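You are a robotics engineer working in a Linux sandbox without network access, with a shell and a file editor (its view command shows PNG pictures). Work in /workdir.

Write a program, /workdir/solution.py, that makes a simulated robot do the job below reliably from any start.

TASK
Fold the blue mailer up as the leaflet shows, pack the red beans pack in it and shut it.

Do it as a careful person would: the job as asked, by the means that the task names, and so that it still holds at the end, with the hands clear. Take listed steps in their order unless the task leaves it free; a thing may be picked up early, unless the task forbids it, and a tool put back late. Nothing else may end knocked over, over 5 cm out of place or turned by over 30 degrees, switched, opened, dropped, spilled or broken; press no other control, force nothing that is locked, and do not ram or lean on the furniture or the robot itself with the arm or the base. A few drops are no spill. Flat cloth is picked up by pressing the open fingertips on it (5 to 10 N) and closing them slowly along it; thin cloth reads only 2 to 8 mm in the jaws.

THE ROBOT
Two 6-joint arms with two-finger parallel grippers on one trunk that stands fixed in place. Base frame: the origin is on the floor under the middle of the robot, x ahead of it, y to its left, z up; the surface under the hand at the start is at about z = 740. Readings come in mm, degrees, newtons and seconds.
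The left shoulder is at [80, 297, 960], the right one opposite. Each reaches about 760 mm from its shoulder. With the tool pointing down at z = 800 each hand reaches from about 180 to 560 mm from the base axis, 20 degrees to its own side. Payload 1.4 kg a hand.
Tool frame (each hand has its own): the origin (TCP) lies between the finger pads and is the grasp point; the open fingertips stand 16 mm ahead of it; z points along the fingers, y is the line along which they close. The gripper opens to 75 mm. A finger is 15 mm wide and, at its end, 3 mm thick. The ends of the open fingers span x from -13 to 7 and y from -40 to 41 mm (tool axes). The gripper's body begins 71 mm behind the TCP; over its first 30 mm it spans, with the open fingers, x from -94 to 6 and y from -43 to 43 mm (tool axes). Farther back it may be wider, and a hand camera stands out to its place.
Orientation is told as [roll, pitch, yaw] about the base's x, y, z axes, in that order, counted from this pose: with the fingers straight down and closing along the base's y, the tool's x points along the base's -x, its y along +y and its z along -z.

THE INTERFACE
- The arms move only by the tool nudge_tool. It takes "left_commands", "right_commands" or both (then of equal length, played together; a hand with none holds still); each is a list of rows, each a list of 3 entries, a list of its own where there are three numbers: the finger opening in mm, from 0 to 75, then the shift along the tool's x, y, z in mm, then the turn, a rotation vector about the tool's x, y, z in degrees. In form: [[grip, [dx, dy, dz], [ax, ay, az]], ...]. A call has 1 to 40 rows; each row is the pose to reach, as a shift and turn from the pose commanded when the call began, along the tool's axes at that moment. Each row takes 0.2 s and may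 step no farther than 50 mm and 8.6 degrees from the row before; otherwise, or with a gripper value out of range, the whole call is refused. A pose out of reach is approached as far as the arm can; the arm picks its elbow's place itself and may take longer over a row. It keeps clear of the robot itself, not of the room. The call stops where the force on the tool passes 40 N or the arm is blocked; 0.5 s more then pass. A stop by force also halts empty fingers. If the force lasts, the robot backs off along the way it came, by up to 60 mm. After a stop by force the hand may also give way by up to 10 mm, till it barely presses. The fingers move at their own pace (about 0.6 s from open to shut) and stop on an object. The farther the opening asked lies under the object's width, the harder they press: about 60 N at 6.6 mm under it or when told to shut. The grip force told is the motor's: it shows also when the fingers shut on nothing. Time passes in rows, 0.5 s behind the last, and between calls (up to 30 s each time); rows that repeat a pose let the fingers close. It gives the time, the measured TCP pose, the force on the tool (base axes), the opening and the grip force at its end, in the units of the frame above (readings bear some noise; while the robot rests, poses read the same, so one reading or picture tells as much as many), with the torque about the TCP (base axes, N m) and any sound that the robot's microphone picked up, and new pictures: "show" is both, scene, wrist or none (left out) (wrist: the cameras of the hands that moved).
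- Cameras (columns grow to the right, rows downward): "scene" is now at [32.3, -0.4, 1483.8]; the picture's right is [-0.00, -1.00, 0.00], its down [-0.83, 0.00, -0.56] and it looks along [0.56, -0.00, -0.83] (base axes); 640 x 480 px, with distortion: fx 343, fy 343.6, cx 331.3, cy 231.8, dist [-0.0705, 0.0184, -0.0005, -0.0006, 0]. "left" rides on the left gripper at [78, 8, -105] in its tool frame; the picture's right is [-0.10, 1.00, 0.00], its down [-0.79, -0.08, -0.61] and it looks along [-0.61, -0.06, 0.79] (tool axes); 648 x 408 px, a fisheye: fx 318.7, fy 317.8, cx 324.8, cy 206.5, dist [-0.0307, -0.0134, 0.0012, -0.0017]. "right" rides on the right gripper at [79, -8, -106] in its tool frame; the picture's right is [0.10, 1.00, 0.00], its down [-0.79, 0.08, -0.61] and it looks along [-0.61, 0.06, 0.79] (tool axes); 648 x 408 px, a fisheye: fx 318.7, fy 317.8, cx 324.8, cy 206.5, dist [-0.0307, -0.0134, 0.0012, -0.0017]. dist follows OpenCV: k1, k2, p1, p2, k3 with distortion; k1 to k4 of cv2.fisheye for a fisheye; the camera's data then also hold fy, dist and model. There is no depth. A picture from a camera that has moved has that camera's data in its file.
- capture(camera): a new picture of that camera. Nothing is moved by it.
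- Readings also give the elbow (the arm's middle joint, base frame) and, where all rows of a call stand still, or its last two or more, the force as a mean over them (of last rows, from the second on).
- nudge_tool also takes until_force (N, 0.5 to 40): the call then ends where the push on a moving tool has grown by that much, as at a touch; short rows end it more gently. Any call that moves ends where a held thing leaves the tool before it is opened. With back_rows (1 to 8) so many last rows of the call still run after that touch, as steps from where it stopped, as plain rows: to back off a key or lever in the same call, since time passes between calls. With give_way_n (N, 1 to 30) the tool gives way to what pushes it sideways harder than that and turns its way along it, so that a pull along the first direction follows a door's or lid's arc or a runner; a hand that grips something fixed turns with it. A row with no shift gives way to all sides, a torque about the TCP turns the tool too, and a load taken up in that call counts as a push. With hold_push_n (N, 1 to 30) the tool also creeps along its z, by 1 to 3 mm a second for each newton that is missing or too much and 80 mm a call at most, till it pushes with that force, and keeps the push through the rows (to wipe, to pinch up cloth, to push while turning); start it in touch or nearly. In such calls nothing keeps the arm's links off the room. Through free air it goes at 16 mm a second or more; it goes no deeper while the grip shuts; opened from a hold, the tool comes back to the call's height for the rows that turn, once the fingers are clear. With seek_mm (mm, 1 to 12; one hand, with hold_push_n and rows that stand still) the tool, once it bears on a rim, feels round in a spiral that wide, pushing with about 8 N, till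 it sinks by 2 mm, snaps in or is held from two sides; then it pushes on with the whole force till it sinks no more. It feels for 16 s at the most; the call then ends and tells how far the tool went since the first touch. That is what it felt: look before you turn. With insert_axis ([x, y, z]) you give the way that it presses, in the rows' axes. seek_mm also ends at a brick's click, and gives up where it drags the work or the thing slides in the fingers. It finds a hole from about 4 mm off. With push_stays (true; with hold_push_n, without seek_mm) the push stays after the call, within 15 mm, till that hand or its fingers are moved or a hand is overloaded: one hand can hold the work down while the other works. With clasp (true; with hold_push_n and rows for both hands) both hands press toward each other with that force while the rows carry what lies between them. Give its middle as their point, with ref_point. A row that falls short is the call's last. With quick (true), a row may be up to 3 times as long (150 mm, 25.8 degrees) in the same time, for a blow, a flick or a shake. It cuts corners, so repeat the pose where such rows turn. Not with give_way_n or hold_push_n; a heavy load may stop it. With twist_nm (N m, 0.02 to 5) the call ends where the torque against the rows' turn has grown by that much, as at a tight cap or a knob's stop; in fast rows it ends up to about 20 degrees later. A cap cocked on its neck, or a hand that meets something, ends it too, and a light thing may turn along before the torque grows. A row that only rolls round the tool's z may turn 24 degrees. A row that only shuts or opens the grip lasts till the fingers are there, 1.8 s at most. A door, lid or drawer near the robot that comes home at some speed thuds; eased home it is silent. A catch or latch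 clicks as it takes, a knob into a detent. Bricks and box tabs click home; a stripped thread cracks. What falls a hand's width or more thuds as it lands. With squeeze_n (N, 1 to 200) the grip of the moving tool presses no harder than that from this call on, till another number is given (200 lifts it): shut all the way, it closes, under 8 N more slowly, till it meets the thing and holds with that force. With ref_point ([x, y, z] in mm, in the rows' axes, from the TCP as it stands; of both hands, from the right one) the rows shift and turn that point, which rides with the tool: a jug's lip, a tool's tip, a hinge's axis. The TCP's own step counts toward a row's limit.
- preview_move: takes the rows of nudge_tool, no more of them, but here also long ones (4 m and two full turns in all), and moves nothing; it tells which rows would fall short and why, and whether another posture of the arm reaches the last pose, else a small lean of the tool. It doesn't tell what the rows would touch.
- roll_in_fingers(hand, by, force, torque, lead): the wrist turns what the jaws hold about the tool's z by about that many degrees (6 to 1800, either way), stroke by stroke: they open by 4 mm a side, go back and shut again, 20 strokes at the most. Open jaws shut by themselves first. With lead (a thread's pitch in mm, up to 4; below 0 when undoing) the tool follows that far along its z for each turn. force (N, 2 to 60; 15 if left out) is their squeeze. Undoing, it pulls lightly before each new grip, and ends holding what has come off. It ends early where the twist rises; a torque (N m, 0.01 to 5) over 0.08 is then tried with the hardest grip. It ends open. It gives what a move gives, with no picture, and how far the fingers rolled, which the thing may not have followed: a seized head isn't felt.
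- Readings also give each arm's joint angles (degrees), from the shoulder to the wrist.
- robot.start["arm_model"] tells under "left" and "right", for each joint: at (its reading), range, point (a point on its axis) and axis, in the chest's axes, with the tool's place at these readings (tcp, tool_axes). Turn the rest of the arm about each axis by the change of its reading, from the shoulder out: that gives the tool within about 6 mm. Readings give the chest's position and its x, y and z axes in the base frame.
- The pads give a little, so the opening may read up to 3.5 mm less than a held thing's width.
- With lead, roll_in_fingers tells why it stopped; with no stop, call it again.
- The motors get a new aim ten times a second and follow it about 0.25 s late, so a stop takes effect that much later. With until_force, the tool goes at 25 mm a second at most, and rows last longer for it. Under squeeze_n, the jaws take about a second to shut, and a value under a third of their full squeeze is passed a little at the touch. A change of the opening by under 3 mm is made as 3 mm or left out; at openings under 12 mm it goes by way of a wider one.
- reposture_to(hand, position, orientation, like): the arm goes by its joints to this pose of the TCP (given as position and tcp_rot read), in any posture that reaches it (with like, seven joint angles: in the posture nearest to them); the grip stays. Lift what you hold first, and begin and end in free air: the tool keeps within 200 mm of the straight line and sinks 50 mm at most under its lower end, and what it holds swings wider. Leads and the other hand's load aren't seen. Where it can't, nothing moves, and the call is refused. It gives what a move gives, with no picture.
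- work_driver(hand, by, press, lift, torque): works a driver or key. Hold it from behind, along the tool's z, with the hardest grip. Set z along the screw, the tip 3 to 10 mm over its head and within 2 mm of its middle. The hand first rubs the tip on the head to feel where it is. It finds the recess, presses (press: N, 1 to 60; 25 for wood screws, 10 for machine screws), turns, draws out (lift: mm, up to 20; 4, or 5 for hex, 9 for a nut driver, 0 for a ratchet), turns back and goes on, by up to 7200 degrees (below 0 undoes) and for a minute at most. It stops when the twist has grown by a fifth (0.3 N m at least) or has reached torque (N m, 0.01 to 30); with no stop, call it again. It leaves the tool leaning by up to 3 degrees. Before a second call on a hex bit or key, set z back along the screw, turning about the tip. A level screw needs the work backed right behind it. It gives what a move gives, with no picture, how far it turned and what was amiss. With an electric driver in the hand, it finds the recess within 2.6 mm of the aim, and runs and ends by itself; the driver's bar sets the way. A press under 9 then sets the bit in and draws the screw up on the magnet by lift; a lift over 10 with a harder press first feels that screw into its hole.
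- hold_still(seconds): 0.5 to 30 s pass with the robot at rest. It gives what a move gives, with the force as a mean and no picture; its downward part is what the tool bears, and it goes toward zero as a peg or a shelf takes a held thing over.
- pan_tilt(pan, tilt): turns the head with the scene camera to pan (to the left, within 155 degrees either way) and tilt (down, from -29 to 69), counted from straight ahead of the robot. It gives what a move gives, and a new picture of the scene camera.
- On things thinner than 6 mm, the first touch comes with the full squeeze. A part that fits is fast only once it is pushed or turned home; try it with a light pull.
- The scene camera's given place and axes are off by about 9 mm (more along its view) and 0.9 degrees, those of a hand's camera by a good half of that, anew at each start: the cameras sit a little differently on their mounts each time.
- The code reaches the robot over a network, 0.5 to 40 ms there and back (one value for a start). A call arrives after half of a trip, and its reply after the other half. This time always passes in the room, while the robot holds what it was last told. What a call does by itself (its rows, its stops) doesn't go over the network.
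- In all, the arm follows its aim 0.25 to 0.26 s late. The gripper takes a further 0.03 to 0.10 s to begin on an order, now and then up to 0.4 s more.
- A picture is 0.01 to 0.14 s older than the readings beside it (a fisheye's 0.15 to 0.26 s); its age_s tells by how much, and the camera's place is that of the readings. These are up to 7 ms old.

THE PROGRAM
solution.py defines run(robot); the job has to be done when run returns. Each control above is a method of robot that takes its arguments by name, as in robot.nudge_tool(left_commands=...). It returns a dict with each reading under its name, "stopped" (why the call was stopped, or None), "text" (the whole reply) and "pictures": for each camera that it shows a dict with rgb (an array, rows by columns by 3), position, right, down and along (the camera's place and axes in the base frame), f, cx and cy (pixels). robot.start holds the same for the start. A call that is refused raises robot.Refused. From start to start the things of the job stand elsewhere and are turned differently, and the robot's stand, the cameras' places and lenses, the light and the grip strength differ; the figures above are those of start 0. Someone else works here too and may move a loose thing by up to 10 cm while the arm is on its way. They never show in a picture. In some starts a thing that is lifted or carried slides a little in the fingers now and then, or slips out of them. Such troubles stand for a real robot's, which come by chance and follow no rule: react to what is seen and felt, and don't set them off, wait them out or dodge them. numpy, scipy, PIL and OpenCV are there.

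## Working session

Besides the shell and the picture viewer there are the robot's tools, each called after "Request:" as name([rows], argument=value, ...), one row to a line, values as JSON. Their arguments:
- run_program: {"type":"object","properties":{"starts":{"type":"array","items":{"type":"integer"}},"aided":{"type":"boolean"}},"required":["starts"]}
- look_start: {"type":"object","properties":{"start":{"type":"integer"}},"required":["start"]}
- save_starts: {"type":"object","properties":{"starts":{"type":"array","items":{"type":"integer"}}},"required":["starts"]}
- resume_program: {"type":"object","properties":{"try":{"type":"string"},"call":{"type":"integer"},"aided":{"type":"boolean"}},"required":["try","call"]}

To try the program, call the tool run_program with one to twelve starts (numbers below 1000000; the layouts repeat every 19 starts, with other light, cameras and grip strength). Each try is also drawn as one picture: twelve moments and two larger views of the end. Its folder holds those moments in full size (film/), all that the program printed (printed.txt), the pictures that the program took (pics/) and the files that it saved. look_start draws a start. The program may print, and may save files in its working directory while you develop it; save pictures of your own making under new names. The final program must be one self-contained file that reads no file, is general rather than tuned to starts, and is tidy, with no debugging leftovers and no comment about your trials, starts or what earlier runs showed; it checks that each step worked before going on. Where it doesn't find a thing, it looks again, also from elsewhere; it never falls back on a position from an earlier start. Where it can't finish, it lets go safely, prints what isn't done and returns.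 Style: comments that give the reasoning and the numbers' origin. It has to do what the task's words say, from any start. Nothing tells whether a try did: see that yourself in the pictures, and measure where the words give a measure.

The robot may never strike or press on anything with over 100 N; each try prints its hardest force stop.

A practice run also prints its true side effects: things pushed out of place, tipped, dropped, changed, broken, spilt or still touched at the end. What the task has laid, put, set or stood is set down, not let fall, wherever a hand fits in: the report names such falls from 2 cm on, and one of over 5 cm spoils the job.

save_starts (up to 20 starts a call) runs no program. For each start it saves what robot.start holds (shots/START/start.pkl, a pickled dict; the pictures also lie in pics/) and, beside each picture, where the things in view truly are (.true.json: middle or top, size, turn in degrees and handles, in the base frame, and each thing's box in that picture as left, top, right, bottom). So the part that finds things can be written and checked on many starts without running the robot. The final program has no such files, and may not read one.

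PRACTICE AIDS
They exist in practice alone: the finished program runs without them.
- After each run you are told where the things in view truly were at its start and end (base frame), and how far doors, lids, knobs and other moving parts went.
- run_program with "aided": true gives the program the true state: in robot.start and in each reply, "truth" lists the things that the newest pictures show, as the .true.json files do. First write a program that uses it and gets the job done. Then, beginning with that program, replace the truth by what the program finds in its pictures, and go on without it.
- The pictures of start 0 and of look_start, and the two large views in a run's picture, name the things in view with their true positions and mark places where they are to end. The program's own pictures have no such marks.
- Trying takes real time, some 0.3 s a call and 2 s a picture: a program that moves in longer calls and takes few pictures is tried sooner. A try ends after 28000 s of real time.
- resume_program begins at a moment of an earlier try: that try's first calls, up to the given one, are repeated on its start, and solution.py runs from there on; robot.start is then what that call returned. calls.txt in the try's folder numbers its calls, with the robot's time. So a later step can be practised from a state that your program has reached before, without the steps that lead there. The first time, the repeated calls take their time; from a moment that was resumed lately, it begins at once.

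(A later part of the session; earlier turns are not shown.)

```bash
cd /workdir/dev && cat src/p4_arms.py src/p5_job.py
```

```text
# ---------------------------------------------------------------------------------------------------------------- arms
# The joints are soft: a hand pushes with a force if it is commanded as far beyond its place as that force bends them.
# So a waypoint is a pose of the fingertips' middle, an opening and the force that the hand is to push with there.

STIFFNESS = np.array([80., 80, 80, 10, 10, 10])  # N m a radian, from how far the joints give under a known push
FRICTION = np.array([.22, .7, .6, .42, .42, .38])  # degrees that each joint stays behind its command, as read
NO_FORCE = np.zeros(3)


class Arm:
    def __init__(self, hand, reading, calibration):
        self.hand, self.calibration = hand, calibration
        self.command = tool_pose(reading, hand)  # what the robot counts its rows from
        self.command_known = True
        self.direction = np.zeros(6)  # the way each joint last moved, which tells how its friction holds it
        self.contact = TIP  # the point of the tool where forces act
        self.way = (self.tips(reading), float(reading[hand + '_opening']), NO_FORCE)

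    def tips(self, reading):
        """Where the fingertips truly are."""
        q = ik(self.hand, tool_pose(reading, self.hand)) + self.calibration.joints[self.hand]
        return fk(self.hand, q) @ T(p=TIP)

    def joints(self, tips):
        return ik(self.hand, tips @ T(p=-TIP))

    def bent(self, way):
        """The joint commands that make a waypoint's pose and force, but for friction."""
        q = self.joints(way[0])
        bend = np.degrees(torques(self.hand, q, self.contact, way[2]) / STIFFNESS)
        return q - self.calibration.joints[self.hand] + bend

    def room(self, way):
        return min(room(self.bent(way)), room(self.joints(way[0])))

    def step_to(self, way):
        """The tool pose to command for the next waypoint."""
        self.direction = np.clip(self.direction + (self.joints(way[0]) - self.joints(self.way[0])) / .15, -1, 1)
        self.way = way
        return fk(self.hand, self.bent(way) + FRICTION * self.direction)


def blend(a, b, share):
    return between(a[0], b[0], share), a[1] + (b[1] - a[1]) * share, a[2] + (b[2] - a[2]) * share


def raised(way, height):
    return T(p=(0, 0, height)) @ way[0], way[1], way[2]


def forceless(way):
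    return way[0], way[1], NO_FORCE


def opened(way, opening):
    return way[0], opening, way[2]


class Arms:
    """Both arms, moved by waypoints."""

    ROW = np.array([49., 8.4])  # the longest step of a row

    def __init__(self, robot, calibration):
        self.robot, self.reading, self.clicks = robot, robot.start, 0
        self.arm = {hand: Arm(hand, self.reading, calibration) for hand in HANDS}

    def call(self, name, **arguments):
        try:
            reply = getattr(self.robot, name)(**arguments)
        except self.robot.Refused as refusal:
            raise Trouble(f'{name} was refused: {refusal}')
        self.reading = {**self.reading, 'stopped': None, 'pictures': {}, **reply}
        self.clicks += str(reply.get('heard')).count('click')
        return self.reading

    def shots(self):
        """The pictures that came with the last reply."""
        return [Shot(camera, picture, self.reading) for camera, picture in self.reading['pictures'].items()]

    def capture(self, camera):
        return Shot(camera, self.call('capture', camera=camera)['pictures'][camera], self.reading)

    def wait(self, seconds):
        self.call('hold_still', seconds=seconds)

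    def way(self, hand):
        return self.arm[hand].way

    def tips(self, hand):
        return self.arm[hand].tips(self.reading)

    def lag(self, hand):
        """From the fingertips to their waypoint."""
        return (self.way(hand)[0] - self.tips(hand))[:3, 3]

    def opening(self, hand):
        return self.reading[hand + '_opening']

    def resync(self):
        """After a stop the robot counts from a pose that it doesn't tell. Name one anew, in free air."""
        for hand, arm in self.arm.items():
            if not arm.command_known:
                turn = Rotation.from_matrix(arm.command[:3, :3] @ DOWN).as_euler('xyz', degrees=True)
                self.call('reposture_to', hand=hand, position=arm.command[:3, 3].tolist(), orientation=turn.tolist())
                arm.command_known = True

    def move(self, ways, step=35., rest=0, **options):
        """Take the hands through their lists of waypoints, in step, and stay for rest rows at the last ones."""
        longest = max(map(len, ways.values()))
        ways = {hand: [self.way(hand)] + w + w[-1:] * (longest - len(w)) for hand, w in ways.items()}
        path = []
        for i in range(longest):
            # At most step mm, 7 degrees and 4 N a row, so that the soft joints keep up.
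            count = int(max(max(*gap(w[i][0], w[i + 1][0]) / (step, 7), np.linalg.norm(w[i + 1][2] - w[i][2]) / 4)
                            for w in ways.values())) + 1
            path += [{hand: blend(w[i], w[i + 1], k / count) for hand, w in ways.items()} for k in range(1, count + 1)]
        for hand in ways:
            if min(self.arm[hand].room(point[hand]) for point in path) < 1.5:
                raise Trouble(f"the {hand} hand can't reach")
        rows = [{hand: (self.arm[hand].step_to(way), way[1]) for hand, way in point.items()} for point in path]
        self.play(rows + rows[-1:] * rest, options)

    def play(self, rows, options):
        """Send rows, each a tool pose and an opening by hand, in as few calls as will do."""
        for _ in range(20):
            short, last = [], {hand: self.arm[hand].command for hand in rows[0]}
            for row in rows:
                count = int(max((gap(last[hand], row[hand][0]) / self.ROW).max() for hand in row)) + 1
                short += [{hand: (between(last[hand], pose, k / count), opening)
                           for hand, (pose, opening) in row.items()} for k in range(1, count + 1)]
                last = {hand: pose for hand, (pose, _) in row.items()}
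            sent, rows = short[:40], short[40:]
            arguments = {k: v for k, v in options.items() if k != 'show' or not rows}
            for hand in last:
                steps = [log6(inv(self.arm[hand].command) @ row[hand][0]) for row in sent]
                arguments[hand + '_commands'] = [[float(row[hand][1]), v[:3].tolist(), v[3:].tolist()]
                                                 for row, v in zip(sent, steps)]
            reply = self.call('nudge_tool', **arguments)
            for hand in last:
                self.arm[hand].command = sent[-1][hand][0]
            why = reply['stopped'] or ('a row fell short' if 'short by' in reply['text'] else None)
            if why:
                held = {hand: (arm.command, arm.way[1]) for hand, arm in self.arm.items()}
                for hand, arm in self.arm.items():
                    arm.command, arm.command_known = tool_pose(reply, hand), False
                if 'left the tool' not in why:
                    for arm in self.arm.values():
                        arm.way = (arm.tips(reply), arm.way[1], NO_FORCE)
                    raise Trouble(why)
                # Card that gives way between the jaws counts as lost. Go on; the steps check their grips themselves.
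                rows = [{**held, **row} for row in short[max(int(re.search(r'row (\d+)', why)[1]) - 1, 0):]]
            if not rows:
                return
        raise Trouble('the move is stopped again and again')


# ------------------------------------------------------------------------------------------------------------- the job

MIRROR = np.diag([1., -1, 1, 1])


def posture(p, turn=0, lean=(0, 0)):
    """A left hand's fingertips at p. At turn 0 the jaws close along y and the camera is toward the robot; at 90 they
    close along x and the camera is outward. lean tips the hand's top toward +x and +y."""
    return T(Rotation.from_rotvec((-lean[1], lean[0], 0), degrees=True).as_matrix() @ rz(-turn) @ DOWN, p)


def waypoint(frame, hand, p, turn=0, lean=(0, 0), opening=0, pad=0, force=NO_FORCE, on=EYE):
    """A waypoint from a hand's own coordinates in a frame. With pad 1 or -1, p is the tip of the finger that is
    outward or inward at turn 0. on places the posture within the frame."""
    M = on @ posture(p, turn, lean) @ T(p=(0, -pad * opening / 2, 0))
    return (frame @ (M if hand == 'left' else MIRROR @ M @ MIRROR), opening,
            frame[:3, :3] @ (np.array(force, float) * (1, SIDE[hand], 1)))


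def pressing(way, newtons, above):
    """Come down on a waypoint from above and press there."""
    return [raised(way, above), raised(way, 6)] + [(way[0], way[1], np.array([0, 0, -f])) for f in (2, newtons)]


class Job:
    """The robot, and what is known of the mailer: its frame and the angles of its creases."""

    def __init__(self, robot):
        self.calibration = Calibration()
        self.arms = Arms(robot, self.calibration)
        self.move = self.arms.move
        self.frame, self.fold = EYE, {}

    def at(self, hand, *posture_, **details):
        return waypoint(self.frame, hand, *posture_, **details)

    def own(self, hand, force):
        return self.at(hand, NO_FORCE, force=force)[2]

    def hold(self, hand, *posture_, newtons, above):
        return pressing(self.at(hand, *posture_), newtons, above)

    def lift_off(self, hand, height=70):
        way = forceless(self.arms.way(hand))
        return [way, raised(way, height)]

    def home(self, hand):
        """Beside the mailer, clear of it, with the hand's camera on it."""
        return [self.at(hand, (-40, 220, 160), 45, (-15, 15), self.arms.way(hand)[1])]

    def aside(self, hand):
        """High up, and out of the head camera's way."""
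        return [waypoint(lying(0, 0, 0), hand, (270, 420, 210), 0, (0, 0), 75)]


# ------------------------------------------------------------------------------- getting to know the arms and the blank

# Postures like those of the work, from which a hand's camera sees the blank. The first ones keep well above the table,
# since the hands may then be some centimetres off.
FIRST_VIEWS = [((-50, 170, 140), 45, (-15, 15)), ((-40, 130, 120), 0, (10, 15)), ((10, 220, 120), 0, (10, 45)),
               ((40, 170, 120), 90, (0, 10))]
CLOSE_VIEWS = [((-40, 150, 50), -15, (0, 25)), ((-10, 220, 50), 10, (-15, 5)), ((-20, 130, 70), 90, (-15, 30)),
               ((70, 130, 90), 110, (5, 0))]


def scan(job):
    """Find the flat blank with the head camera, the hands out of its way."""
    for pan, tilt in ((8, 62), (35, 55), (-20, 55), (8, 40)):
        job.move({hand: job.aside(hand) for hand in HANDS})
        job.arms.call('pan_tilt', pan=pan, tilt=tilt)
        shot, = job.arms.shots()
        if note_blank(job, shot):
            return
    raise Trouble("the flat mailer isn't to be seen")


def note_blank(job, shot):
    """Take the flat blank's place from a picture of the head camera."""
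    calibration = job.calibration
    rough = find_blank(shot, calibration.camera(shot))
    if rough is None:
        return False
    calibration.places.append(place_of(rough))
    found = calibration.add(shot)
    job.frame = calibration.blank()
    return found


def survey(job, views):
    """Look at the blank from several postures of both hands, which tells how the arms and cameras truly stand."""
    calibration = job.calibration
    for _ in range(3):
        before, earlier = job.frame, len(calibration.sightings)
        x, y, _ = place_of(job.frame)
        for view in views:
            # A blank that lies far to one side is seen from as near as the other hand comes with ease.
            centres = {hand: lying(np.clip(x, 310, 380), SIDE[hand] * max(SIDE[hand] * y, -140), 0) for hand in HANDS}
            job.move({hand: [waypoint(centres[hand], hand, *view, 75)] for hand in HANDS}, rest=2, show='wrist')
            for shot in job.arms.shots():
                calibration.add(shot)
        job.frame = calibration.blank()
        job.move({hand: job.lift_off(hand, 40) + job.aside(hand) for hand in HANDS}, show='scene')
        before, later = job.frame, len(calibration.sightings)
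        if not note_blank(job, job.arms.shots()[0]):
            scan(job)
        if (gap(before, job.frame) < (3, 1)).all() and later - earlier >= len(views):
            return
        del calibration.sightings[earlier:later]  # the blank was moved meanwhile
        calibration.solve()
        job.frame = calibration.blank()
    raise Trouble("the hands' cameras don't find the mailer")


def slide(job, target):
    """Press two fingertips on the flat blank and draw it toward a place."""
    move = place_of(target) - place_of(job.frame)
    move[2] = np.clip((move[2] + 180) % 360 - 180, -40, 40)
    end = lying(*(place_of(job.frame) + move))
    ways = {}
    for hand in HANDS:
        # On the side flap, far enough out and leaning enough for the hand to reach all the way.
        options = []
        for y, lean in ((130, (0, 10)), (130, (-10, 20)), (200, (-10, 20)), (200, (-15, 35)), (200, (-20, 45))):
            start, goal = (app(frame, (20, SIDE[hand] * y, CARD)) for frame in (job.frame, end))
            first = waypoint(T(p=start), hand, NO_FORCE, 45, lean)
            # 6 N hold the card (friction 0.65) better than the table does (0.35, which the pull has to make up for).
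            pull = 6 * (.5 * (goal - start) / max(np.linalg.norm(goal - start), 8) - (0, 0, 1))
            option = [(first[0], 0, pull), (T(p=goal - start) @ first[0], 0, pull)]
            options.append((min(12, *map(job.arms.arm[hand].room, option)), option))
        ways[hand] = max(options, key=lambda o: o[0])[1]
    job.move({hand: [raised(forceless(w[0]), 100)] for hand, w in ways.items()})
    job.move({hand: pressing(forceless(w[0]), 6, 30) for hand, w in ways.items()})
    job.move(ways, step=14, rest=1)
    for _ in range(2):
        lags = {hand: job.arms.lag(hand) - job.arms.way(hand)[0][:3, 3] + ways[hand][1][0][:3, 3] for hand in HANDS}
        if max(np.linalg.norm(lag[:2]) for lag in lags.values()) > 4:
            job.move({hand: [(T(p=lag * (1, 1, 0)) @ job.arms.way(hand)[0], 0, ways[hand][1][2])]
                      for hand, lag in lags.items()}, rest=1)
    job.move({hand: [(job.arms.way(hand)[0], 0, w[1][2] * k) for k in (.6, .3, 0)] + job.lift_off(hand, 100)[1:]
              for hand, w in ways.items()})


def bring_blank(job, target):
    for _ in range(5):
        if (gap(job.frame, target) < (7, 2)).all():
            return
        slide(job, target)
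        job.move({hand: job.aside(hand) for hand in HANDS}, show='scene')
        if not note_blank(job, job.arms.shots()[0]):
            scan(job)
    raise Trouble("the flat mailer doesn't slide to where both hands reach it")


# ------------------------------------------------------------------------------------------------------------ the pack

GRIP_HEIGHT = 16.  # of the fingertips over the pack's bottom: high enough for the fingers to clear the mailer's walls
PACK_WEIGHT = np.array([0, 0, 2.5])  # 8 oz, by its label


def see_pack(job):
    """Find the pack on the table: with the head camera, else from above with the right hand's."""
    job.move({hand: job.aside(hand) for hand in HANDS})
    for spot in (None, (300, 150), (380, 280), (260, 330), (300, 0)):
        if spot:
            job.move({'right': [waypoint(lying(0, 0, 0), 'right', (*spot, 230), 0, (0, 10), 75)]}, rest=2)
        shot = job.arms.capture('right' if spot else 'scene')
        found = find_pack(shot, job.calibration.camera(shot))
        if found:
            return found
    raise Trouble("the pack isn't to be seen")


def choose_grip(job, pack, goals):
    """How the right hand takes the pack so that it can also set it down at one of the goals: the pose of the
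    fingertips in the pack's frame, and that goal."""
    arm, options = job.arms.arm['right'], []
    for turn in (0, 180):
        for along in range(-40, 41, 8):
            for across in (0, -6, 6):  # the pads bear a little slant
                grip = posture((np.sign(along) * max(abs(along) - 16, 0) / 2, 0, GRIP_HEIGHT), turn, (along, across))
                for goal, extra in goals:
                    least = min(arm.room((T(p=(0, 0, z)) @ frame @ grip, 0, NO_FORCE))
                                for frame, z in ((pack, 0), (pack, 70), (goal, 0), (goal, 80)))
                    options.append((min(least, 10) - abs(along) / 12 - abs(across) / 2 + extra(grip), grip, goal))
    return max(options, key=lambda o: o[0])[1:]


def take_pack(job, goals):
    """Grip the pack across its width. Gives the grip, the goal, the pack's pose and its width."""
    pack, size = see_pack(job)
    for _ in range(4):
        grip, goal = choose_grip(job, pack, goals)
        way = (pack @ grip, 75, NO_FORCE)
        job.move({'right': [raised(way, 70)]}, rest=2, show='wrist')
        shot, = job.arms.shots()
        before, (pack, size) = pack, find_pack(shot, job.calibration.camera(shot)) or see_pack(job)
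        if (pack[:3, 0] @ before[:3, 0]) < 0:
            pack = pack @ T(rz(180))
        if (gap(before, pack) < (10, 6)).all() and np.linalg.norm(job.arms.tips('right')[:2, 3] - way[0][:2, 3]) < 15:
            break
    way = (pack @ grip, 75, NO_FORCE)
    job.move({'right': [raised(way, 40), way]}, rest=1)
    job.move({'right': [opened(way, 0)]}, rest=5, squeeze_n=12)  # a light carton: a few times its weight, no more
    if abs(job.arms.opening('right') - size[1] + 1) > 4:
        job.move({'right': [way, way, raised(way, 70)]})
        raise Trouble('the fingers missed the pack')
    return grip, goal, pack, size[1]


def park_pack(job, work):
    """Set the pack down behind the right flap's place, if it lies where the blank or the hands will come."""
    spot = work @ T(p=(175, -275, 0))
    for _ in range(4):
        pack, size = see_pack(job)
        corners = app(inv(work) @ pack, [(x * size[0], y * size[1], 0) for x in (-.5, .5) for y in (-.5, .5)])
        if corners[:, 1].max() < (-225 if corners[:, 0].min() > 85 else -290):
            return
        try:
            grip, goal, pack, width = take_pack(job, [(spot @ T(rz(turn)), lambda grip: 0) for turn in (0, 180)])
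        except Trouble:
            continue
        # Carried just off the table, so that it can't fall if it slips.
        carried = [(T(p=(0, 0, 9)) @ frame @ grip, 0, PACK_WEIGHT) for frame in (pack, goal)]
        down = (goal @ grip, 0, NO_FORCE)
        job.move({'right': carried + [down]}, step=25, rest=1)
        job.move({'right': [opened(down, 75)]}, rest=3)
        job.move({'right': [raised(opened(down, 75), 80)]})
        job.arms.resync()
    raise Trouble("the pack can't be put out of the way")


def prepare(job):
    """Get to know the arms, and bring the blank to where both hands reach all of it."""
    scan(job)
    # Between the beam in front of the robot and the limit of the wrists; else as near as may be to where it lay.
    work = lying(np.clip(job.frame[0, 3], 322, 338), 60, 0)
    survey(job, FIRST_VIEWS)
    park_pack(job, work)
    bring_blank(job, work)
    survey(job, CLOSE_VIEWS)
```

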